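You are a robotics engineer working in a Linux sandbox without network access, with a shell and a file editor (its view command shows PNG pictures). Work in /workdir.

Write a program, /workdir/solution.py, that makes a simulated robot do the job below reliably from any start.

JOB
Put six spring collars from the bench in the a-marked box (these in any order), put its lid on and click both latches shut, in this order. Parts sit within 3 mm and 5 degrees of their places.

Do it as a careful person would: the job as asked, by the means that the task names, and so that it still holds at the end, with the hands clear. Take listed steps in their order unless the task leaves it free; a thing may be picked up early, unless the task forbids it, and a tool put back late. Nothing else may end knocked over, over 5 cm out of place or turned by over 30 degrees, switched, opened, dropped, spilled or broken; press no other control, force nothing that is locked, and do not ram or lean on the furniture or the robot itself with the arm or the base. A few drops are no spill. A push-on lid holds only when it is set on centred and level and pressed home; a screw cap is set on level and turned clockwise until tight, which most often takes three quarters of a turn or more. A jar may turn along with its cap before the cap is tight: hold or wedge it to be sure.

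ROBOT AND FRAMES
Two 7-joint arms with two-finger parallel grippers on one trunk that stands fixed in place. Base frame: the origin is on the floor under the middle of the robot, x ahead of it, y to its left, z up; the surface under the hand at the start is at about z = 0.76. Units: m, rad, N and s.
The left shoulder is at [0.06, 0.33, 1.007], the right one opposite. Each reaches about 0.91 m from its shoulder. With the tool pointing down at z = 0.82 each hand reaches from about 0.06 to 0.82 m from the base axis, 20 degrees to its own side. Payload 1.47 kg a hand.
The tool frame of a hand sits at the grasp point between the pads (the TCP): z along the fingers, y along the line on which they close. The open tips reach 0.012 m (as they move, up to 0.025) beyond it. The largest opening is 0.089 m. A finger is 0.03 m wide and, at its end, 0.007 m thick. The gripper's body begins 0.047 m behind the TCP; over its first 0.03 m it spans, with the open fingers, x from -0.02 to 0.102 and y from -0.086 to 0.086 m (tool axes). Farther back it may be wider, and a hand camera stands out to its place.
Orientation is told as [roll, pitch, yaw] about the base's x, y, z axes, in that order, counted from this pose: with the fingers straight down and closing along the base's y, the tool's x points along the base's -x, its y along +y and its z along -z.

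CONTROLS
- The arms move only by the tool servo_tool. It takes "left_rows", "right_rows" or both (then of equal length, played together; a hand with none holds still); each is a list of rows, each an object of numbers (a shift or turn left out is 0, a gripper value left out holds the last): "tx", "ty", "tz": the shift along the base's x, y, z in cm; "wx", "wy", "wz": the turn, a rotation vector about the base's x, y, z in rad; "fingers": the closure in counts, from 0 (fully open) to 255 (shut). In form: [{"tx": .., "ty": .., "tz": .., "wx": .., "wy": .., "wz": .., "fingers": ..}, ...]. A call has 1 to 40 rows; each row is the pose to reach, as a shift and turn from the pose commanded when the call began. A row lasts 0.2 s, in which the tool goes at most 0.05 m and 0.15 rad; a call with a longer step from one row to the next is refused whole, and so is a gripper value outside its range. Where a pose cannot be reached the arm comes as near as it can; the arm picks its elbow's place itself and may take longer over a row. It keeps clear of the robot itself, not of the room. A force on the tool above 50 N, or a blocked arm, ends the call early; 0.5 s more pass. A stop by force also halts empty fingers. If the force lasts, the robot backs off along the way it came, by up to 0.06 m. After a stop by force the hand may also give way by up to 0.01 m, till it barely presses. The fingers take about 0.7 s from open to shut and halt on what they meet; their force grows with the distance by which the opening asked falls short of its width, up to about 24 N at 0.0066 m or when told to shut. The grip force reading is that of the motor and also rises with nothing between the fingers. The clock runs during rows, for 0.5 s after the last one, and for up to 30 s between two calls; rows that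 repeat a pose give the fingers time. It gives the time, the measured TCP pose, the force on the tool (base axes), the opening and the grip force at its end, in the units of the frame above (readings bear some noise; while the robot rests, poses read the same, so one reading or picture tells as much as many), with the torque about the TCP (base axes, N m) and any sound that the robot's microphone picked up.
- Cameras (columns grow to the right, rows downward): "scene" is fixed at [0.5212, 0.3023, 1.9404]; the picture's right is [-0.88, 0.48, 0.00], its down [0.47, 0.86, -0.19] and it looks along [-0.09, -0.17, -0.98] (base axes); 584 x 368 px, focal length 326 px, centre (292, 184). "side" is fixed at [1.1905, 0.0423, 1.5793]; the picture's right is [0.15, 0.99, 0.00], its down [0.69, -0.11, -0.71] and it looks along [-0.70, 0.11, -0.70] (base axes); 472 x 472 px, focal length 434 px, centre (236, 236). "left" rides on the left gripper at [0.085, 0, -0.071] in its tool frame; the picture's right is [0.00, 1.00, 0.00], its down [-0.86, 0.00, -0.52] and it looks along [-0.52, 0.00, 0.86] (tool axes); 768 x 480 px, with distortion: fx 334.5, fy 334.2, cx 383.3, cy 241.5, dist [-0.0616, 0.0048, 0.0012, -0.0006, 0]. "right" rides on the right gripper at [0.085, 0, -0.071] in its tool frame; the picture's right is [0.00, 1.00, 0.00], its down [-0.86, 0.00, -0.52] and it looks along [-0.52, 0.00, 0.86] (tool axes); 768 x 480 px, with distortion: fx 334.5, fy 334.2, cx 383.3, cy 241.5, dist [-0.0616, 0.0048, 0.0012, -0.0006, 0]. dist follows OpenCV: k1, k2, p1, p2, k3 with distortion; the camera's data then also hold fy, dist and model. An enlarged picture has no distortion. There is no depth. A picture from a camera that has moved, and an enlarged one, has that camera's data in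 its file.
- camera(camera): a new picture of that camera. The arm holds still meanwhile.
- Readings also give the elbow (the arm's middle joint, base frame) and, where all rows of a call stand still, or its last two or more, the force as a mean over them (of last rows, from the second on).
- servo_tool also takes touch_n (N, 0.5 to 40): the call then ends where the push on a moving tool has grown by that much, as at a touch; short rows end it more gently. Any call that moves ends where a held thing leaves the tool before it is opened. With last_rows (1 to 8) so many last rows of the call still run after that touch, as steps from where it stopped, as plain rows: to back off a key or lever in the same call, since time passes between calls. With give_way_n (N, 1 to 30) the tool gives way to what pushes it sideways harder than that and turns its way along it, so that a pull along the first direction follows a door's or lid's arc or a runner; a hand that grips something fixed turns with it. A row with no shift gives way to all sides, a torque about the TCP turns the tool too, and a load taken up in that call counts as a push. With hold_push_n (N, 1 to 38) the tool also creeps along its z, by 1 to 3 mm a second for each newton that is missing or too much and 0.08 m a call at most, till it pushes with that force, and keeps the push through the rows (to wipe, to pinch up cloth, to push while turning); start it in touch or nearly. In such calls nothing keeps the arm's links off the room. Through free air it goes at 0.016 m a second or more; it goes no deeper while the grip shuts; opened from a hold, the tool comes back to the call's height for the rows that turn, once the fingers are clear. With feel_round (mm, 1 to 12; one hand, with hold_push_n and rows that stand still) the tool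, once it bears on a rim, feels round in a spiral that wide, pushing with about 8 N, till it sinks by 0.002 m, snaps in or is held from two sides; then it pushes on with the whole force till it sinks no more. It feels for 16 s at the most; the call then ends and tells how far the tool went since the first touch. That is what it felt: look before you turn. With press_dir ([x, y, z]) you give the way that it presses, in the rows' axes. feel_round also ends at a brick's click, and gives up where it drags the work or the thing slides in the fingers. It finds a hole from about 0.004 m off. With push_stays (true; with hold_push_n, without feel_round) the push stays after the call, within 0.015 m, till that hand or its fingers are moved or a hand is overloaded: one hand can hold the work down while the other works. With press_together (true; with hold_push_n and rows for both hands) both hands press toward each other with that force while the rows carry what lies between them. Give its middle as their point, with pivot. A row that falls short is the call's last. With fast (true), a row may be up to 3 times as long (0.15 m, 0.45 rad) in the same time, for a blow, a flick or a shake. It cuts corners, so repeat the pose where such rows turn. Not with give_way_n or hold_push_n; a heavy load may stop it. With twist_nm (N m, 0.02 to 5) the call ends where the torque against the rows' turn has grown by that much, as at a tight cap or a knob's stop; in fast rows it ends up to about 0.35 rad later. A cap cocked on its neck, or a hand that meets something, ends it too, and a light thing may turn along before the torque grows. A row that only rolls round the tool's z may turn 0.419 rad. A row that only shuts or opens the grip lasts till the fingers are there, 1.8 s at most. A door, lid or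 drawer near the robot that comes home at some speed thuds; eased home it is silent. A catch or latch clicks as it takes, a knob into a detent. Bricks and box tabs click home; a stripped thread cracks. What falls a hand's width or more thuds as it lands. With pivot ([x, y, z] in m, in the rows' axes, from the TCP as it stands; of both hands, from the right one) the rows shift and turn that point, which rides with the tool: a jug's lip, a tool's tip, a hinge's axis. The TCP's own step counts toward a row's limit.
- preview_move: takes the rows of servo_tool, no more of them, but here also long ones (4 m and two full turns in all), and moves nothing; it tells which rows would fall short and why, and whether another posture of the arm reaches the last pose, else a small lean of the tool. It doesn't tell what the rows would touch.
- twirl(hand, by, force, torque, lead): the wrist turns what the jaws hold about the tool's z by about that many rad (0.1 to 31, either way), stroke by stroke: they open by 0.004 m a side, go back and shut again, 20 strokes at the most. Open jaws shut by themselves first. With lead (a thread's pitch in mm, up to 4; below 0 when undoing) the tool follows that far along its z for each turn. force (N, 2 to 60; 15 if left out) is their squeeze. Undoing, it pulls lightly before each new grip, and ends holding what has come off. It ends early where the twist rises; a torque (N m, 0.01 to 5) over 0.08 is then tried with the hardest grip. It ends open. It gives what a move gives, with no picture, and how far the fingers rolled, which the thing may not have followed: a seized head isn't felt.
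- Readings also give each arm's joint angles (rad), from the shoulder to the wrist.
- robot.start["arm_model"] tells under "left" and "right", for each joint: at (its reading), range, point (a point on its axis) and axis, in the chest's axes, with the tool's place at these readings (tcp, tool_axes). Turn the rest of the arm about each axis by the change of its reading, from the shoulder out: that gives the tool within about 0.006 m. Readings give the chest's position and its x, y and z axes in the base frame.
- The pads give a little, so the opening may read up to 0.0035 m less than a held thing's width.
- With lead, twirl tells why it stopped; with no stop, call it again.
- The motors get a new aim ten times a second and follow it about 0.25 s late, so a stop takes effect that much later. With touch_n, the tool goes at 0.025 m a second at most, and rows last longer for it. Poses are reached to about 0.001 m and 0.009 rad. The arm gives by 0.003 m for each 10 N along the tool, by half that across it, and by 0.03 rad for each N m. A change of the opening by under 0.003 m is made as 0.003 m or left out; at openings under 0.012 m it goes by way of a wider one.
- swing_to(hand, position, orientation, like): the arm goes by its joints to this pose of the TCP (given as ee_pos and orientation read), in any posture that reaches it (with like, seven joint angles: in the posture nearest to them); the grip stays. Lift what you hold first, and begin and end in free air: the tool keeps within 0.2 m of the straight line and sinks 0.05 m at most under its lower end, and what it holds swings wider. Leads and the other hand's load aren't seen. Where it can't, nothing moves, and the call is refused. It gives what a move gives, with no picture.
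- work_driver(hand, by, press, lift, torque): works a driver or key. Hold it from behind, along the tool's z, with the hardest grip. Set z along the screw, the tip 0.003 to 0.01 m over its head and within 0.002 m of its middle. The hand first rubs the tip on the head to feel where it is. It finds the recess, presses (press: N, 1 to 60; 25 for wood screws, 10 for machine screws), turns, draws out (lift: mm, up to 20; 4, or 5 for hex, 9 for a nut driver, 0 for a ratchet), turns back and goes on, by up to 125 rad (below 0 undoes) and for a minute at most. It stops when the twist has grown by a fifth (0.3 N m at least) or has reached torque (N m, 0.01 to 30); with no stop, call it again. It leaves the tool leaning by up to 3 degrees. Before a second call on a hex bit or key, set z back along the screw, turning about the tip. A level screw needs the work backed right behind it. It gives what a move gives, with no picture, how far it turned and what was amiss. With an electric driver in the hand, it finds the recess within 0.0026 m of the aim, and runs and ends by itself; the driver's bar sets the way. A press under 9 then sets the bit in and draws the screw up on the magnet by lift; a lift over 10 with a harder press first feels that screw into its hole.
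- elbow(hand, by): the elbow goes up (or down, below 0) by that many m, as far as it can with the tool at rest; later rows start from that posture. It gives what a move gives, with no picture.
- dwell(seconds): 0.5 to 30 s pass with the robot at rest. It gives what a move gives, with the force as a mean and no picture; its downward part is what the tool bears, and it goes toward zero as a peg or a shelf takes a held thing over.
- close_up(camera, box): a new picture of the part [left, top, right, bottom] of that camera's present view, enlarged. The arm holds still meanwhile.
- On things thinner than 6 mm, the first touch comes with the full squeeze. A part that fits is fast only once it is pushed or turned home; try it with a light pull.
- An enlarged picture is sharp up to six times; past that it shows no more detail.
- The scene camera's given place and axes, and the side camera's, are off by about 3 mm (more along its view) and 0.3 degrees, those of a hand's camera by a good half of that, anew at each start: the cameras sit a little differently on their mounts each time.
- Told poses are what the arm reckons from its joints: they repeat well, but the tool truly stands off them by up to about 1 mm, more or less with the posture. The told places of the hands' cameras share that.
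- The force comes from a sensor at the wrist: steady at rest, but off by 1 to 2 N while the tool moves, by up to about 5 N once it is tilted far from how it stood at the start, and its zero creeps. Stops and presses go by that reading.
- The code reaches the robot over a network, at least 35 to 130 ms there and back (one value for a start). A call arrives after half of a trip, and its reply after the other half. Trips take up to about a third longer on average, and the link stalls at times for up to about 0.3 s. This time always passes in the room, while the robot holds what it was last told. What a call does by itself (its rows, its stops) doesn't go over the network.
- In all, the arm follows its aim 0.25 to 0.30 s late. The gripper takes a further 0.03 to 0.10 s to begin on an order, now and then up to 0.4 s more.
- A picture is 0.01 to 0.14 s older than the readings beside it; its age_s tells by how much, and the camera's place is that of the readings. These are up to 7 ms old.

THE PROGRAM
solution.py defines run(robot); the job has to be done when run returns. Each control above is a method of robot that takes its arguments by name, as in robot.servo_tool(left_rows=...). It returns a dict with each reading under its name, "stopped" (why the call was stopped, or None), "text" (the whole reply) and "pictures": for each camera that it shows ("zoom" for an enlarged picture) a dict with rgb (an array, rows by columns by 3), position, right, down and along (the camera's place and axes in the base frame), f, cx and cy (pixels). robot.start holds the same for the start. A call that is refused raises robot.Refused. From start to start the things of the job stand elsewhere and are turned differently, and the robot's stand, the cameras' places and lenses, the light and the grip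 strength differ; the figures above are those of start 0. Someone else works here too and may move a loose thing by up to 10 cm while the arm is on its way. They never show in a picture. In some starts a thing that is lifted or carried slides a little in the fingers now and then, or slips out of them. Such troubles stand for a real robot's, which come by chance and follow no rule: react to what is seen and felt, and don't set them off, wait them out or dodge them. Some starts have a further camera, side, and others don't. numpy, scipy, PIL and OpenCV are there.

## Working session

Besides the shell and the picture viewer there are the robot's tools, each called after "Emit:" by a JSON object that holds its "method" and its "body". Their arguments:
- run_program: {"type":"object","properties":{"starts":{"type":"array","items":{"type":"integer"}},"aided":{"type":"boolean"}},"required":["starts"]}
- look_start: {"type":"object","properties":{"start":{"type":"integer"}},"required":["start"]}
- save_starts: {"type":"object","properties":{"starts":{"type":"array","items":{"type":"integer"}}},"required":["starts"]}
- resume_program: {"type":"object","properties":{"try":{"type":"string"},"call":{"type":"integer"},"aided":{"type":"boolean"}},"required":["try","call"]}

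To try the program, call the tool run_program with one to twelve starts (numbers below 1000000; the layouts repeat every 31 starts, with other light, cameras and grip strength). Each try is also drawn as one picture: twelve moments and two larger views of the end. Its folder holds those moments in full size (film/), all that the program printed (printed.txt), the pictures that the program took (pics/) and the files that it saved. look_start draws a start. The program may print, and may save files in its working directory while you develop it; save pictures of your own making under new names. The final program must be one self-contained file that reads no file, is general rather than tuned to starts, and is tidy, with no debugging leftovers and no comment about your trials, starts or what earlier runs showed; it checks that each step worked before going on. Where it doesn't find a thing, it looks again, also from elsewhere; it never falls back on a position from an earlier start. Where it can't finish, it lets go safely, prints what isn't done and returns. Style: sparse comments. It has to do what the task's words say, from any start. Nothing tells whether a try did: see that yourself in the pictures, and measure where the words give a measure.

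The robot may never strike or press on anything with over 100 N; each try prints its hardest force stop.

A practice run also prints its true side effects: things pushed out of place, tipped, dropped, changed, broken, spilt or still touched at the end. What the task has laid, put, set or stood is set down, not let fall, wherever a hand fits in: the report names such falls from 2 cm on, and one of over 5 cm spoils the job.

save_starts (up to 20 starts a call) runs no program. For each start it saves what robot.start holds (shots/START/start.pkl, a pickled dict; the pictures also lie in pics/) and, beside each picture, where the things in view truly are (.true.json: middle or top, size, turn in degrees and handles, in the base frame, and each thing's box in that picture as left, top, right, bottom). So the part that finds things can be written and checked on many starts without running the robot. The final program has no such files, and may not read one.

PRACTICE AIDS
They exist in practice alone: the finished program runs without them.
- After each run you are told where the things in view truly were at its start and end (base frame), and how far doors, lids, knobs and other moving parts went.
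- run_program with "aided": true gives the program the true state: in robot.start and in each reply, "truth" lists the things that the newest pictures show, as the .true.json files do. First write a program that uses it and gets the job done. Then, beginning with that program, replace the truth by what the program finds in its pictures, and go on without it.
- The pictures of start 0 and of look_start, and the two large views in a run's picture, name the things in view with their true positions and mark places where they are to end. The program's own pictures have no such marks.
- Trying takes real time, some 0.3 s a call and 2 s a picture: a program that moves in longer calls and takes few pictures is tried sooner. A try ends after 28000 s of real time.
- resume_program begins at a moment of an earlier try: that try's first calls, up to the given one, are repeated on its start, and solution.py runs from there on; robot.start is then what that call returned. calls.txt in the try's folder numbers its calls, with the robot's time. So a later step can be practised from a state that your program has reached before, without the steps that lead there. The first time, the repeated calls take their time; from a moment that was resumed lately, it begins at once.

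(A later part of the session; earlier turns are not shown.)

```bash
cd /workdir && ls && wc -l src/*.py && cat src/a_head.py src/b_vision.py
```

```text
build.sh
dev
ed.py
mg.py
mont.py
pics
runs
shots
solution.py
src
start0
summ.py
summ2.py
   57 src/a_head.py
  160 src/b_vision.py
  123 src/c_outline.py
  208 src/d_arm.py
   76 src/e_room.py
  194 src/f_job.py
  196 src/g_collars.py
   50 src/h_lid.py
   10 src/z_run.py
 1074 total
"""Packs six spring collars into the box, puts its lid on and clicks both latches shut."""
import itertools
from collections import namedtuple

import cv2
import numpy as np
from scipy import ndimage
from scipy.spatial import cKDTree
from scipy.spatial.transform import Rotation

BENCH = 0.76
RIM = 0.937
LID_HEIGHT = 0.016
LID_SEAT = 0.925
HINGE_OUT, HINGE_Z = 0.138, 0.922
RING, RING_TOP = 0.027, 0.782
COUNT = 6

UP = np.array([0.0, 0.0, 1.0])
deg = np.radians

Thing = namedtuple('Thing', 'at yaw score')
Pose = namedtuple('Pose', 'p R')


def wrap(angle, period=2 * np.pi):
    return (angle + period / 2) % period - period / 2


def unit(angle):
    return np.array([np.cos(angle), np.sin(angle), 0.0])


def bearing(v):
    return np.arctan2(v[1], v[0])


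def flat(v):
    return np.array([v[0], v[1], 0.0])


def turn(rotvec):
    return Rotation.from_rotvec(rotvec).as_matrix()


def to_world(thing, local):
    return thing.at + np.asarray(local, float) @ turn(UP * thing.yaw).T


def to_local(thing, points):
    return (np.asarray(points, float) - thing.at) @ turn(UP * thing.yaw)


def apart(a, b):
    return np.linalg.norm(a.at - b.at)


# ---------------------------------------------------------------- pictures

def project(pic, points):
    d = np.asarray(points, float) - pic['position']
    depth = d @ pic['along']
    x, y = (d @ pic[k] / np.maximum(depth, 1e-3) for k in ('right', 'down'))
    r2 = x * x + y * y
    if pic.get('dist') is not None:
        k1, k2, p1, p2, k3 = pic['dist']
        gain = 1 + r2 * (k1 + r2 * (k2 + r2 * k3))
        x, y = (x * gain + 2 * p1 * x * y + p2 * (r2 + 2 * x * x),
                y * gain + 2 * p2 * x * y + p1 * (r2 + 2 * y * y))
    uv = np.stack([pic['f'] * x + pic['cx'], pic.get('fy', pic['f']) * y + pic['cy']], -1) - 0.5
    return np.where(((depth > 1e-3) & (r2 < 4))[..., None], uv, -1e4)


def bilinear(image, uv):
    uv = np.asarray(uv)
    values = ndimage.map_coordinates(image, [uv[..., 1].ravel(), uv[..., 0].ravel()], order=1, cval=np.nan)
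    return values.reshape(uv.shape[:-1])


def grey(pic):
    """Brightness, with NaN where the camera sees its own fingers."""
    if 'grey' not in pic:
        image = pic['rgb'].astype(np.float32).mean(2)
        hidden = np.zeros(image.shape, np.uint8)
        for part in pic.get('fingers', ()):
            uv = project(pic, part)
            uv = uv[uv[:, 0] > -1e4]
            if len(uv) > 2:
                cv2.fillConvexPoly(hidden, cv2.convexHull(np.round(uv).astype(np.int32)), 1)
        image[hidden > 0] = np.nan
        pic['grey'] = image
    return pic['grey']


class TopView:
    """A picture resampled on a level plane: columns run along x, rows along y."""

    def __init__(self, pic, centre, half, z, res):
        self.pic, self.z, self.res = pic, z, res
        self.corner = np.asarray(centre[:2], float) - half
        xs, ys = (self.corner[k] + res * np.arange(int(2 * half[k] / res)) for k in (0, 1))
        self.points = np.stack(np.broadcast_arrays(xs[None, :], ys[:, None], z), -1)
        self.uv = project(pic, self.points).astype(np.float32)
        shrink = res * pic['f'] / np.linalg.norm(np.append(centre[:2], z) - pic['position'])
        source = cv2.GaussianBlur(grey(pic), (0, 0), 0.4 * shrink) if shrink > 1.5 else grey(pic)
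        self.image = self.resample(source)
        self.seen = np.isfinite(self.image)

    def resample(self, image):
        return cv2.remap(image, self.uv, None, cv2.INTER_LINEAR, borderValue=np.nan)

    def cell(self, points):
        eye = self.pic['position']
        scale = (eye[2] - self.z) / (eye[2] - points[..., 2:])
        return (eye[:2] + (points[..., :2] - eye[:2]) * scale - self.corner) / self.res


def peaks(score, size, most, least):
    rows, cols = np.nonzero((score == ndimage.maximum_filter(score, size)) & (score > least))
    order = np.argsort(-score[rows, cols])[:most]
    return list(zip(rows[order], cols[order]))


# ---------------------------------------------------------------- collars

def circle(radius, z, n=48):
    a = np.linspace(0, 2 * np.pi, n, endpoint=False)
    return np.stack([radius * np.cos(a), radius * np.sin(a), np.full(n, z)], 1)


def handle_wires(shift=0.0):
    wires = []
    for side, stem_z, loop_z in ((-1, 0.780, 0.763), (1, 0.763, 0.780)):
        root, tip = np.array([0.025, side * 0.011]), np.array([0.094, side * 0.044])
        across = shift * np.array([-side * 0.43, 0.9])
        wires.append([[*(root + (tip - root) * k + across), z]
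                      for z, start, n in ((stem_z, 0.15, 18), (loop_z, 0.58, 8))
                      for k in np.linspace(start, 0.95, n)])
    return np.array(wires)


COIL = np.stack([circle(RING, z) for z in (0.764, 0.769, 0.775, 0.780)])
HANDLES = handle_wires()


def wire_evidence(view):
    """How strongly each cell stands out from the bench round it, 0 to 1."""
    image = np.where(view.seen, view.image, np.median(view.image[view.seen]))
    step = 0.003 / view.res
    small = cv2.resize(image, None, fx=1 / step, fy=1 / step, interpolation=cv2.INTER_NEAREST)
    ground = cv2.medianBlur(small.astype(np.uint8), 17).astype(np.float32)
    ground = cv2.resize(ground, image.shape[::-1], interpolation=cv2.INTER_LINEAR)
    rise = (image - ground) / (12 + 0.45 * ground)
    return np.where(view.seen, np.clip(np.maximum(rise, -rise - 0.3), 0, 1), np.nan).astype(np.float32)


def seen_mean(values, least=0.4):
    seen = np.isfinite(values)
    return np.where(seen, values, 0).sum(-1) / np.maximum(seen.sum(-1), least * values.shape[-1])


def coil_score(view, evidence, centres):
    def level(points):
        return bilinear(evidence, view.cell(centres[:, None, None, :] + points))
    coil = level(COIL).mean(1)
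    inside = level(np.stack([circle(RING - 0.0055, z) for z in (0.762, 0.781)])).min(1)
    outside = level(np.stack([circle(RING + 0.0055, z) for z in (0.762, 0.781)])).min(1)
    return seen_mean(coil - 0.5 * (inside + outside), 0.7)


def handle_score(view, evidence, centre, yaws):
    spin = Rotation.from_rotvec(np.outer(yaws, UP)).as_matrix()

    def level(shift):
        return bilinear(evidence, view.cell(centre + np.einsum('aij,hkj->ahki', spin, handle_wires(shift))))
    wire = np.maximum(level(-0.001), level(0.001))
    each = seen_mean(wire - np.minimum(level(-0.006), level(0.006)), 0.6)
    return 0.5 * (each.mean(1) + each.min(1))


def find_collars(pic, centre, half, res=0.001, least=0.5):
    """Collars lying on the bench; `at` is the middle of the coil and `yaw` points between the handles."""
    view = TopView(pic, centre, np.asarray(half), 0.772, res)
    if view.seen.mean() < 0.02:
        return []
    evidence = wire_evidence(view)
    n = int(0.042 / res)
    r = res * np.hypot(*np.mgrid[-n:n + 1, -n:n + 1])
    ring, beside = abs(r - RING) < 0.0035, (r < 0.019) | ((r > 0.035) & (r < 0.041))
    kernel = (ring / ring.sum() - beside / beside.sum()).astype(np.float32)
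    rough = cv2.filter2D(np.nan_to_num(evidence), -1, kernel, borderType=cv2.BORDER_CONSTANT)
    grid = np.array([(x, y, 0.0) for x in range(-3, 4) for y in range(-3, 4)])
    found = []
    for row, col in peaks(rough, int(0.03 / res), 16, 0.12):
        at = flat(view.points[row, col])
        for step in (0.0012, 0.0003):
            scores = coil_score(view, evidence, at + grid * step)
            at, coil = at + grid[scores.argmax()] * step, scores.max()
        yaws = deg(np.arange(0, 360, 1.5))
        scores = ndimage.gaussian_filter1d(handle_score(view, evidence, at, yaws), 0.8, mode='wrap')
        found.append(Thing(at, wrap(yaws[scores.argmax()]), np.sqrt(max(coil, 0) * max(scores.max(), 0))))
    return distinct(collar for collar in found if collar.score > least)


def covers(collar, other):
    x, y, _ = to_local(collar, other.at)
    return apart(collar, other) < 0.045 or (0 < x < 0.1 and abs(y) < 0.05 and other.score < collar.score - 0.12)


def distinct(collars):
    kept = []
    for collar in sorted(collars, key=lambda c: -c.score):
        if not any(covers(other, collar) for other in kept):
            kept.append(collar)
    return kept
```

```bash
cd /workdir && cat src/c_outline.py src/d_arm.py
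```

```text
# ---------------------------------------------------------------- box and lid

class Shape:
    """A rounded oblong outline; from outside, an edge shows `skirt` lower than its top."""

    def __init__(self, half, radius, top, skirt, notch=0.0):
        self.half, self.radius, self.top, self.skirt = np.array(half), radius, top, skirt
        a = np.linspace(0, 2 * np.pi, 144, endpoint=False)
        rough = np.stack([np.cos(a), np.sin(a), 0 * a], 1) * [*half, 0]
        rough /= abs(rough[:, :2] / half).max(1, keepdims=True)
        core = np.clip(rough, [*(radius - self.half), 0], [*(self.half - radius), 0])
        normals = (rough - core) / np.linalg.norm(rough - core, axis=1, keepdims=True)
        points = core + radius * normals
        keep = abs(points[:, 1]) >= notch
        self.points, self.normals = points[keep], normals[keep]

    def outside(self, local):
        """Signed distance from the outline, seen from above."""
        q = abs(local[..., :2]) - self.half + self.radius
        return np.linalg.norm(np.maximum(q, 0), axis=-1) + np.minimum(q.max(-1), 0) - self.radius


BOX = Shape((0.135, 0.097), 0.033, RIM - 0.001, 0.002)
LID = Shape((0.139, 0.1015), 0.037, BENCH + LID_HEIGHT - 0.001, 0.014, notch=0.05)
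LID_ON_BOX = Shape(LID.half, LID.radius, LID_SEAT + LID_HEIGHT - 0.001, LID.skirt, notch=0.05)


def edge_offsets(pic, points, normals, span, step):
    """Where brightness falls along each normal, and by what share; NaN where it can't be seen."""
    offsets = step * np.arange(-round(span / step) - 2, round(span / step) + 3)
    lines = (points[:, None, None] + normals[:, None, None] * offsets[:, None, None]
             + np.cross(UP, normals)[:, None, None] * np.linspace(-0.003, 0.003, 5)[:, None])
    profile = np.median(bilinear(grey(pic), project(pic, lines)), axis=2)
    seen = np.isfinite(profile).all(1)
    profile = ndimage.gaussian_filter1d(np.nan_to_num(profile), 0.7, axis=1)
    fall = profile[:, :-2] - profile[:, 2:]
    best = 1 + (fall * (1 - 0.5 * (offsets[1:-1] / span) ** 2))[:, 1:-1].argmax(1)
    rows = np.arange(len(best))
    before, peak, after = (fall[rows, best + k] for k in (-1, 0, 1))
    fine = np.clip(0.5 * (after - before) / np.maximum(2 * peak - before - after, 1e-3), -0.5, 0.5)
    return np.where(seen, offsets[best + 1] + step * fine, np.nan), peak / (profile[rows, best + 1] + 10)


def robust_solve(matrix, values, scale):
    solution = np.zeros(matrix.shape[1])
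    for width in (8, 4, 2, 1, 1, 1):
        weight = 1 / (1 + ((values - matrix @ solution) / (width * scale)) ** 2) ** 2
        normal = matrix.T @ (matrix * weight[:, None]) + 0.02 * np.eye(len(solution))
        solution = np.linalg.solve(normal, matrix.T @ (values * weight))
    return solution


def fit_outline(pic, shape, guess, span=0.012, share=0.7):
    """Fits the outline near a guess; the score is the share of it that lies on an edge."""
    pixel = np.linalg.norm(guess.at + UP * shape.top - pic['position']) / pic['f']
    step = max(0.0005, 0.7 * pixel)
    at, yaw, grown = guess.at, guess.yaw, 0.0
    for reach in (span, span / 2, 0.003, 0.003):
        spin = turn(UP * yaw).T
        normals = shape.normals @ spin
        arms = shape.points @ spin + grown * normals
        facing = ((pic['position'] - at - arms) * normals).sum(1) > 0
        points = at + arms + np.outer(shape.top - shape.skirt * facing, UP)
        offset, fall = edge_offsets(pic, points, normals, max(reach, 3 * step), step)
        seen = np.isfinite(offset)
        edge = seen & (fall > 0.05)
        if edge.sum() < 25:
            return Thing(at, yaw, 0.0)
        matrix = np.column_stack([normals[:, :2], 10 * np.cross(arms, normals)[:, 2], np.full(len(arms), 0.2)])[edge]
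        change = robust_solve(matrix, offset[edge], max(step, reach / 6))
        at, yaw = at + flat(change), yaw + 10 * change[2]
        grown = np.clip(grown + 0.2 * change[3], -step - 0.001, step + 0.001)
    agree = abs(offset[edge] - matrix[:, :3] @ change[:3]) < 0.0005 + step
    pinned = np.linalg.eigvalsh(matrix[agree, :2].T @ matrix[agree, :2])[0]
    return Thing(at, wrap(yaw, np.pi), min(1.0, pinned / 8) * agree.sum() / max(seen.sum(), share * len(seen)))


def find_outline(pic, shape, centre, half):
    """The best match for the outline within a region, or None."""
    res = 0.004
    view = TopView(pic, centre, np.asarray(half) + 0.16, shape.top, res)
    if view.seen.mean() < 0.03:
        return None
    level = np.log(cv2.medianBlur(np.nan_to_num(view.image).astype(np.float32), 3) + 20)
    slopes = [np.nan_to_num(np.where(ndimage.binary_erosion(view.seen, iterations=2), g, 0))
              for g in np.gradient(level)[::-1]]
    gain = 1 / (np.hypot(*slopes) + 0.08)
    slopes = [cv2.GaussianBlur((g * gain).astype(np.float32), (0, 0), 1.2) for g in slopes]
    yaws, n, scores = deg(np.arange(0, 180, 4)), int(0.17 / res), []
    for yaw in yaws:
        spin = turn(UP * yaw).T
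        cols, rows = np.round(shape.points @ spin / res).astype(int).T[:2] + n
        scores.append(0)
        for slope, part in zip(slopes, (shape.normals @ spin).T):
            kernel = np.zeros((2 * n + 1, 2 * n + 1), np.float32)
            np.add.at(kernel, (rows, cols), -part / len(part))
            scores[-1] += cv2.filter2D(slope, -1, kernel, borderType=cv2.BORDER_CONSTANT)
    scores = np.array(scores)
    fits = [fit_outline(pic, shape, Thing(flat(view.points[row, col]), yaws[scores[:, row, col].argmax()], 0))
            for row, col in peaks(scores.max(0), 5, 6, 0.04)]
    return max(fits, key=lambda fit: fit.score, default=None)


def blocked_ground(pics):
    """Bench cells under the tall blue block: those whose whole column looks blue from everywhere."""
    cells = np.stack(np.meshgrid(np.arange(0.2, 1.05, 0.015), np.arange(-0.9, 0.9, 0.015), 0), -1).reshape(-1, 3)
    blue_votes, other_votes = np.zeros((2, len(cells)))
    for pic in pics:
        red, green, blue = cv2.GaussianBlur(pic['rgb'], (0, 0), 1.5).astype(np.float32).transpose(2, 0, 1)
        patches, _ = cv2.findContours(((blue > 1.6 * red + 15) & (blue > 1.25 * green + 10)).astype(np.uint8),
                                      cv2.RETR_EXTERNAL, cv2.CHAIN_APPROX_SIMPLE)
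        mask = np.zeros(red.shape, np.float32)
        for patch in patches:
            if cv2.contourArea(patch) > 300:
                cv2.fillConvexPoly(mask, cv2.convexHull(patch), 1)
        mask[np.isnan(grey(pic)) | ((mask == 0) & (red > 95))] = np.nan
        for z in (0.78, 0.87, 0.96):
            seen = bilinear(mask, project(pic, cells + z * UP))
            blue_votes += seen > 0.5
            other_votes += seen < 0.5
    return cells[(blue_votes >= 2) & (other_votes <= 0.25 * blue_votes)]


# ---------------------------------------------------------------- arms

DOWN = np.diag([-1.0, 1.0, -1.0])
OPEN = 0.0888
CAMERA, CAMERA_TILT = np.array([0.085, 0.0, -0.071]), deg(31)
UPPER_ARM, FOREARM, WRIST_OFFSET, WRIST_BACK = 0.2977, 0.3512, 0.076, 0.247
ROLL_LIMIT = 2.98


class Hitch(Exception):
    """A step went wrong in a way that another look may put right."""


class Slipped(Hitch):
    pass


Load = namedtuple('Load', 'name points least_gap home')


def attitude(heading, lean=0.0, toward=None):
    """Tool axes with the camera's side facing `heading` and the fingers leaning `toward` a bearing."""
    toward = heading if toward is None else toward
    return turn(np.cross(unit(toward), UP) * lean) @ turn(UP * (heading - np.pi)) @ DOWN


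def heading_and_lean(R):
    axis = np.cross(-UP, R[:, 2])
    lean = axis / max(np.linalg.norm(axis), 1e-9) * np.arctan2(np.linalg.norm(axis), -R[2, 2])
    return bearing(turn(-lean) @ R[:, 0]), lean


def shifted(pose, by):
    return Pose(pose.p + by, pose.R)


def at_height(pose, z):
    return Pose(flat(pose.p) + z * UP, pose.R)


def between(a, b, step=0.04, long_way=False):
    """Evenly spaced poses from just after a up to b."""
    (heading_a, lean_a), (heading_b, lean_b) = heading_and_lean(a.R), heading_and_lean(b.R)
    swing = wrap(heading_b - heading_a)
    swing -= long_way * np.copysign(2 * np.pi, swing)
    n = max(np.linalg.norm(b.p - a.p) / step, np.hypot(swing, np.linalg.norm(lean_b - lean_a)) / 0.135, 1)
    return [Pose(a.p + (b.p - a.p) * k, turn(lean_a + (lean_b - lean_a) * k) @ attitude(heading_a + swing * k))
            for k in np.linspace(0, 1, int(np.ceil(n - 1e-6)) + 1)[1:]]


def closure(gap):
    return int(np.clip(round((OPEN - gap) / 0.00035), 0, 255)) if gap else 255


def tip_reach(gap):
    return np.interp(gap, [0, 0.031, 0.045, 0.06, 0.075, OPEN], [0.0242, 0.0246, 0.0233, 0.0212, 0.0172, 0.012])


def hand_pieces(gap, grown=0.0):
    """Point clouds of the hand's convex pieces in tool axes, fingers first."""
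    tip, pad = tip_reach(gap), gap / 2
    knuckle = (-0.036 - 0.3 * gap, -0.012, 0.012, 0.01, 0.051 + 0.42 * gap)
    sections = [
        ((tip, -0.015, 0.015, pad, pad + 0.007), (tip - 0.011, -0.015, 0.015, pad, pad + 0.007)),
        ((tip - 0.011, -0.015, 0.015, pad, pad + 0.013), (tip - 0.042, -0.015, 0.015, pad, pad + 0.013)),
        ((tip - 0.042, -0.012, 0.012, pad, pad + 0.013), knuckle),
        (knuckle, (-0.085, -0.012, 0.012, 0.01, 0.05)),
        ((-0.045, -0.026, 0.026, 0, 0.052), (-0.15, -0.038, 0.038, 0, 0.046)),
        ((-0.082, -0.057, -0.03, 0, 0.018), (-0.118, -0.057, -0.03, 0, 0.018)),
        ((-0.066, 0.075, 0.109, 0, 0.015), (-0.098, 0.075, 0.109, 0, 0.015)),
        ((-0.15, -0.04, 0.04, 0, 0.053), (-0.19, -0.04, 0.04, 0, 0.053))]
    pieces = []
    for near, far in sections:
        cuts = np.linspace(near, far, 2 + int((near[0] - far[0]) / 0.015)) + grown * np.array([0, -1, 1, -1, 1])
        cuts[0, 0] += grown
        cloud = np.array([(x, y, z) for z, x0, x1, y0, y1 in cuts
                          for x in np.linspace(x0, x1, 3) for y in np.linspace(y0, y1, 2 + int((y1 - y0) / 0.02))])
        pieces += [cloud, cloud * [1, -1, 1]]
    return pieces


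class Arm:
    def __init__(self, robot, readings, side):
        self.robot, self.readings, self.side = robot, readings, side
        self.sign = 1 if side == 'left' else -1
        self.shoulder = np.add(robot.start['chest position'], robot.start['arm_model'][side]['point'][0])
        self.load = None
        self.clicked = False

    def read(self, name):
        return np.array(self.readings[f'{self.side}_{name}'], float)

    @property
    def pose(self):
        return Pose(self.read('ee_pos'), Rotation.from_euler('xyz', self.read('orientation')).as_matrix() @ DOWN)

    @property
    def gap(self):
        return float(self.read('finger_gap'))

    def note(self, reply):
        self.readings.update(reply)
        self.clicked |= 'heard: click' in reply['text']
        return reply

    def posture(self, pose):
        """Spare reach, wrist roll and elbow for a pose, with the elbow up."""
        z = pose.R[:, 2]
        flange = ahead = pose.p - WRIST_BACK * z - self.shoulder
        spares = []
        for _ in range(3):
            across = ahead - (ahead @ z) * z
            across = across / np.linalg.norm(across)
            wrist = flange - WRIST_OFFSET * across
            far = np.linalg.norm(wrist)
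            spares.append(UPPER_ARM + FOREARM - far)
            rise = np.arcsin(wrist[2] / far) - np.arccos(min(1, (FOREARM**2 + far**2 - UPPER_ARM**2) / (2 * FOREARM * far)))
            ahead = np.cos(rise - deg(12.75)) * unit(bearing(wrist)) + np.sin(rise - deg(12.75)) * UP
        elbow = self.shoulder + wrist - FOREARM * (np.cos(rise) * unit(bearing(wrist)) + np.sin(rise) * UP)
        return min(spares), np.arctan2(across @ pose.R[:, 1], across @ pose.R[:, 0]), elbow

    def spare(self, pose):
        return self.posture(pose)[0]

    def reaches(self, pose, spare=0.006):
        reach, roll, _ = self.posture(pose)
        return reach > spare and abs(roll) < ROLL_LIMIT

    def pulled_in(self, pose, spare=0.006):
        """The pose, moved toward the shoulder as far as it takes to be in reach."""
        for _ in range(6):
            lack = spare - self.spare(pose)
            if lack <= 0:
                break
            pose = shifted(pose, unit(bearing(self.shoulder - pose.p + WRIST_BACK * pose.R[:, 2])) * (lack + 0.0005))
        return pose

    def roll_allows(self, start, poses, present):
        rolls = np.unwrap([self.posture(pose)[1] for pose in [start, *poses]])
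        if present:
            joint = self.sign * self.read('joint angles')[6]
            rolls += joint + wrap(rolls[0] - joint) - rolls[0]
        return abs(rolls[-1]) < ROLL_LIMIT + 0.1 and abs(rolls).max() < max(abs(rolls[0]), ROLL_LIMIT) + 0.2

    def rows(self, poses, gap=None):
        here, rows, last = self.pose, [], np.zeros(3)
        for pose in poses:
            spin = Rotation.from_matrix(pose.R @ here.R.T).as_rotvec()
            other_way = spin * (1 - 2 * np.pi / max(np.linalg.norm(spin), 1e-9))
            last = min(spin, other_way, key=lambda v: np.linalg.norm(v - last))
            row = dict(zip(('tx', 'ty', 'tz', 'wx', 'wy', 'wz'), map(float, (*(100 * (pose.p - here.p)), *last))))
            rows.append(row if gap is None else {**row, 'fingers': closure(gap)})
        return rows

    def servo(self, rows, **options):
        reply = self.note(self.robot.servo_tool(**{f'{self.side}_rows': rows}, **options))
        if self.load is not None and self.gap < self.load.least_gap:
            name, self.load = self.load.name, None
            raise Slipped(f'the {name} slipped from the fingers')
        return reply

    def previews(self, poses):
        keep = np.unique(np.linspace(0, len(poses) - 1, min(len(poses), 30)).round().astype(int))
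        reply = self.robot.preview_move(**{f'{self.side}_rows': self.rows([poses[k] for k in keep])})
        return 'fall short' not in reply['text']

    def follow(self, poses, gap=None, **options):
        """Plays the poses; True if all were reached, False if a touch ended it."""
        while poses:
            here, part = self.pose, []
            for pose in poses:
                steps = between(part[-1] if part else here, pose, 0.046)
                if part and (len(part) + len(steps) > 40 or Rotation.from_matrix(pose.R @ here.R.T).magnitude() > 2.6):
                    break
                part, poses = part + steps, poses[1:]
            reply = self.servo(self.rows(part, gap), **options)
            if reply['stopped'] and 'touch_n' in options:
                return False
            if reply['stopped'] or np.linalg.norm(self.pose.p - part[-1].p) > 0.012:
                raise Hitch(f'the {self.side} hand was held up on its way')
        return True

    def move(self, pose, step=0.04, **options):
        return self.follow(between(self.pose, pose, step), **options)

    def touch(self, pose, force, step=0.002):
        """Goes toward the pose; True if it met something on the way."""
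        return not self.move(pose, step, touch_n=force)

    def grip(self, gap):
        self.servo([{'fingers': closure(gap)}])

    def raise_elbow(self):
        sag = self.posture(self.pose)[2][2] - self.read('elbow')[2]
        if sag > 0.03:
            self.note(self.robot.elbow(hand=self.side, by=float(sag)))

    def press(self, force):
        self.servo([{}] * 5, hold_push_n=force)

    def with_fingers(self, pic):
        here = self.pose
        return {**pic, 'fingers': [here.p + piece @ here.R.T for piece in hand_pieces(self.gap, 0.002)[:10]]}

    def picture(self):
        return self.with_fingers(self.note(self.robot.camera(camera=self.side))['pictures'][self.side])
```

```bash
cd /workdir && cat src/e_room.py src/f_job.py
```

```text
# ---------------------------------------------------------------- keeping clear

COLLAR_BODY = np.vstack([COIL[::3, ::2].reshape(-1, 3), HANDLES[:, ::2].reshape(-1, 3)])
LID_BODY = LID.points[::3] + BENCH * UP
LINK_RADIUS = 0.052


class Room:
    """What is known of the things on the bench, and ways for a hand between them."""

    def __init__(self, blocked):
        self.blocked = cKDTree(blocked[:, :2]) if len(blocked) else None
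        self.box, self.box_top = None, RIM
        self.collars = []

    def box_distance(self, points):
        if self.box is None:
            return points[:, 2] - self.box_top
        x, y, z = (local := to_local(self.box, points)).T
        wall = BOX.outside(local) + np.interp(z, [BENCH, 0.9, 0.915], [0.014, 0.008, -0.004])
        latch = np.max([abs(x) - 0.16, abs(y) - 0.05, 0.895 - z], axis=0)
        return np.maximum(np.minimum(wall, latch), z - self.box_top)

    def block_distance(self, points):
        if self.blocked is None:
            return np.ones(len(points))
        beside = self.blocked.query(points[:, :2], distance_upper_bound=0.12)[0]
        return np.maximum(beside - 0.015, points[:, 2] - 1.07)

    def distance(self, points):
        return np.minimum(self.box_distance(points), self.block_distance(points))

    def collar_distance(self, points, collars):
        low = points[points[:, 2] < RING_TOP + 0.03]
        if not len(low) or not collars:
            return 0.03
        return cKDTree(np.vstack([to_world(collar, COLLAR_BODY) for collar in collars])).query(low)[0].min()

    def link_clearance(self, arm, poses):
        centres = []
        for pose in poses:
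            flange, elbow = pose.p - WRIST_BACK * pose.R[:, 2], arm.posture(pose)[2]
            centres += [pose.p - 0.2 * pose.R[:, 2], *np.linspace(flange, elbow, 7)]
        return self.distance(np.array(centres)).min() - LINK_RADIUS

    def clearance(self, arm, poses, body, floor=RING_TOP):
        points = np.vstack([pose.p + body @ pose.R.T for pose in poses])
        return min(self.distance(points).min(), points[:, 2].min() - floor, self.link_clearance(arm, poses))

    def routes(self, arm, start, goal, body, present=False):
        """Ways from start to goal, lowest first; `body` is the hand with its load, in tool axes."""
        ends = min(self.clearance(arm, [pose], body) for pose in (start, goal))
        margin = min(0.025, ends - 0.25 * abs(ends) - 0.001)
        for z in (None, 0.88, 0.94, 1.0, 1.05, 1.12, 1.18):
            if z is not None and z < min(start.p[2], goal.p[2]) - 0.06:
                continue
            a, b = (pose if z is None else at_height(pose, max(z, pose.p[2])) for pose in (start, goal))
            for long_way in (False, True):
                poses = between(a, b, long_way=long_way)
                if a.p[2] > start.p[2]:
                    poses = between(start, a) + [a] + poses
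                if b.p[2] > goal.p[2]:
                    poses = poses + [b] + between(b, goal)
                poses = [arm.pulled_in(pose, min(0.006, arm.spare(goal))) for pose in poses]
                if arm.roll_allows(start, poses, present) and self.clearance(arm, poses, body) > margin:
                    yield poses


def hand_body(gap, load=None):
    return np.vstack(hand_pieces(gap) + ([] if load is None else [load]))


def in_tool(pose, points):
    return (points - pose.p) @ pose.R


# ---------------------------------------------------------------- the job

WORK_AREA = (np.array([0.6, 0.15]), np.array([0.38, 0.62]))
COIL_GAP, COIL_WALL, PACK_LEAN = 0.03, 0.0245, deg(-12)
HOVER, OVER_BOX = 0.048, 0.997
STRAP_GAP = 0.031

Grasp = namedtuple('Grasp', 'twist lean side')


class Unfinished(Exception):
    pass


def coil_pose(collar, grasp):
    """The hand on a coil's wall, one finger inside; `twist` is its heading from the collar's handles."""
    R = attitude(collar.yaw + grasp.twist, grasp.lean)
    tip_z = BENCH + 0.004 + 0.015 * abs(np.sin(grasp.lean))
    aim = collar.at + grasp.side * COIL_WALL * R[:, 1] + 0.78 * UP
    return Pose(aim + R[:, 2] * ((tip_z - aim[2]) / R[2, 2] - 0.0245), R)


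class Job:
    def __init__(self, robot):
        self.robot, readings = robot, dict(robot.start)
        self.left, self.right = (Arm(robot, readings, side) for side in ('left', 'right'))
        self.fixed_cameras = [name for name in ('scene', 'side') if name in robot.start['pictures']]
        pics = {name: dict(pic) for name, pic in robot.start['pictures'].items()}
        for arm in (self.left, self.right):
            pics[arm.side] = arm.with_fingers(pics[arm.side])
        self.first_pics = list(pics.values())
        self.room = Room(blocked_ground(self.first_pics))
        self.lid = None
        self.working = None
        self.stacks, self.stack_tops = [0, 0], [0.003, 0.003]
        self.fallen_in = 0
        self.must_search = False
        self.places = []

    # -------- getting about

    def go(self, arm, goal, gap=None):
        load = None if arm.load is None else arm.load.points
        body = hand_body(max(arm.gap, gap or 0), load)
        arm.raise_elbow()
        for poses in self.room.routes(arm, arm.pose, goal, body, present=True):
            if arm.previews(poses):
                arm.follow(poses + [goal], gap)
                return
        raise Hitch(f'no clear way for the {arm.side} hand')

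    def park(self, arm):
        place = np.array([0.3, 0.56 * arm.sign, 1.15])
        if np.linalg.norm(arm.pose.p - place) > 0.02:
            outward = bearing(place - arm.shoulder)
            roll = np.clip(arm.posture(arm.pose)[1], -2.0, 2.0)
            self.go(arm, Pose(place, attitude(outward + roll)))

    def use(self, arm):
        if self.working is not arm:
            self.park(self.right if arm is self.left else self.left)
            self.working = arm

    def rise(self, arm):
        """Draws the hand straight up, clear of whatever it is near."""
        here = arm.pose
        over_box = self.room.box is not None and BOX.outside(to_local(self.room.box, here.p)) < 0.0
        z = OVER_BOX if over_box else 0.845
        if here.p[2] < z - 0.005:
            arm.follow([arm.pulled_in(pose, 0.002) for pose in between(here, at_height(here, z), 0.015)])

    def let_go(self, arm):
        """Sets down whatever the hand holds, where it came from if there is a way."""
        if arm.load is not None:
            load = arm.load
            try:
                self.rise(arm)
                self.go(arm, shifted(load.home, HOVER * UP))
            except Slipped:
                raise
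            except Hitch:
                pass
            arm.touch(at_height(arm.pose, load.home.p[2] - 0.006), 2.5, 0.004)
            arm.load = None
            arm.grip(arm.gap + 0.01)
        self.rise(arm)

    def attempt(self, step, tries):
        """Runs a step; after a hitch frees the hand and runs it anew."""
        for _ in range(tries):
            try:
                if self.working is not None:
                    self.let_go(self.working)
                return step()
            except (Hitch, self.robot.Refused) as hitch:
                print(f'{hitch}; trying again')
        raise Unfinished

    # -------- looking

    def fixed_pictures(self):
        return [dict(self.robot.camera(camera=name)['pictures'][name]) for name in self.fixed_cameras]

    def view_pose(self, arm, at, z, heading):
        R = attitude(heading, CAMERA_TILT)
        return Pose(at + z * UP - R @ CAMERA, R)

    def look_down(self, arm, at, z, headings=None):
        """A picture from straight above a place, or from as near as the arm gets."""
        outward = bearing(at - arm.shoulder)
        if headings is None:
            roll = arm.posture(arm.pose)[1]
            headings = outward + np.array(sorted(deg(np.arange(-135, 136, 15)), key=lambda a: abs(a - roll)))
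        body = hand_body(arm.gap, None if arm.load is None else arm.load.points)
        poses = [self.view_pose(arm, at, z + rise, heading) for rise in (0, 0.04, 0.08) for heading in headings]
        poses += [arm.pulled_in(self.view_pose(arm, at, max(z, low), heading), 0.02)
                  for low in (1.1, 1.2) for heading in (headings[0], outward)]
        for pose in poses:
            if arm.reaches(pose) and self.room.clearance(arm, [pose], body) > 0.02:
                self.go(arm, pose)
                return arm.picture()
        raise Hitch('no place to look from')

    def best_outline(self, pics, shape):
        fits = [find_outline(pic, shape, *WORK_AREA) for pic in pics]
        return max((fit for fit in fits if fit is not None and fit.score > 0.6), key=lambda f: f.score, default=None)

    def search_outline(self, arm, shape):
        found = self.best_outline(self.fixed_pictures(), shape)
        for y in (0.25, 0.55, -0.05):
            if found is None:
                found = self.best_outline([self.look_down(arm, np.array([0.55, y, 0]), 1.28)], shape)
        return found

    def measure(self, arm, shape, guess, name, both_ways=False):
        """The pose of the box or lid from right above; opposite headings cancel the camera's own error."""
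        for _ in range(4):
            guess = guess or self.search_outline(arm, shape)
            if guess is None:
                break
            z, outward = shape.top + 0.21, bearing(guess.at - arm.shoulder)
            first = np.copysign(np.pi / 2, arm.posture(arm.pose)[1])
            fits = []
            for headings in ([outward + first], [outward - first]) if both_ways else (None,):
                pic = self.look_down(arm, guess.at, z, headings)
                fit = fit_outline(pic, shape, guess)
                if fit.score < 0.8:
                    fit = max(fit, find_outline(pic, shape, guess.at, (0.12, 0.12)) or fit, key=lambda f: f.score)
                if fit.score < 0.65 or apart(fit, guess) > 0.025 or (fits and apart(fit, fits[0]) > 0.012):
                    guess = fit if fit.score > 0.55 else None
                    break
                fits.append(fit)
            else:
                return Thing(np.mean([fit.at for fit in fits], axis=0),
                             guess.yaw + np.mean([wrap(fit.yaw - guess.yaw, np.pi) for fit in fits]), fit.score)
        raise Hitch(f'the {name} was not found')

    def measure_box(self, arm, both_ways=False):
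        old, box = self.room.box, self.measure(arm, BOX, self.room.box, 'box', both_ways)
        self.room.box = box if old is None else box._replace(yaw=old.yaw + wrap(box.yaw - old.yaw, np.pi))

    def notice_collars(self, pic, centre, half, res=0.001):
        seen = [collar for collar in find_collars(pic, centre, half, res)
                if self.room.distance(collar.at[None] + RING_TOP * UP)[0] > 0.015]
        self.room.collars = seen + [old for old in self.room.collars if all(apart(old, new) > 0.045 for new in seen)]
        return seen

    def wanted(self):
        return COUNT - sum(self.stacks) - self.fallen_in

    def search_collars(self):
        """Looks over the bench until all the missing collars are known, or there is nowhere else to look."""
        self.room.collars, self.must_search = [], False
        for pic in self.fixed_pictures():
            self.notice_collars(pic, *WORK_AREA)
        first = self.working or self.left
        spots = [(self.left, 0.48, -0.02), (self.right, 0.55, -0.18), (self.right, 0.72, -0.05),
                 (self.left, 0.72, 0.2), (self.left, 0.4, 0.25), (self.left, 0.6, 0.5)]
        for arm, x, y in sorted(spots[:2], key=lambda spot: spot[0] is not first) + spots[2:]:
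            if len(self.room.collars) >= self.wanted():
                break
            self.use(arm)
            self.notice_collars(self.look_down(arm, np.array([x, y, 0]), 1.17), (x, y), (0.3, 0.3))

    def survey(self):
        self.room.box = self.best_outline(self.first_pics, BOX)
        self.lid = self.best_outline(self.first_pics, LID)
        for pic in sorted(self.first_pics, key=lambda pic: 'fingers' in pic):
            self.notice_collars(pic, *WORK_AREA)
        self.use(self.left)
        self.measure_box(self.left)
        self.must_search = len(self.room.collars) < COUNT
```

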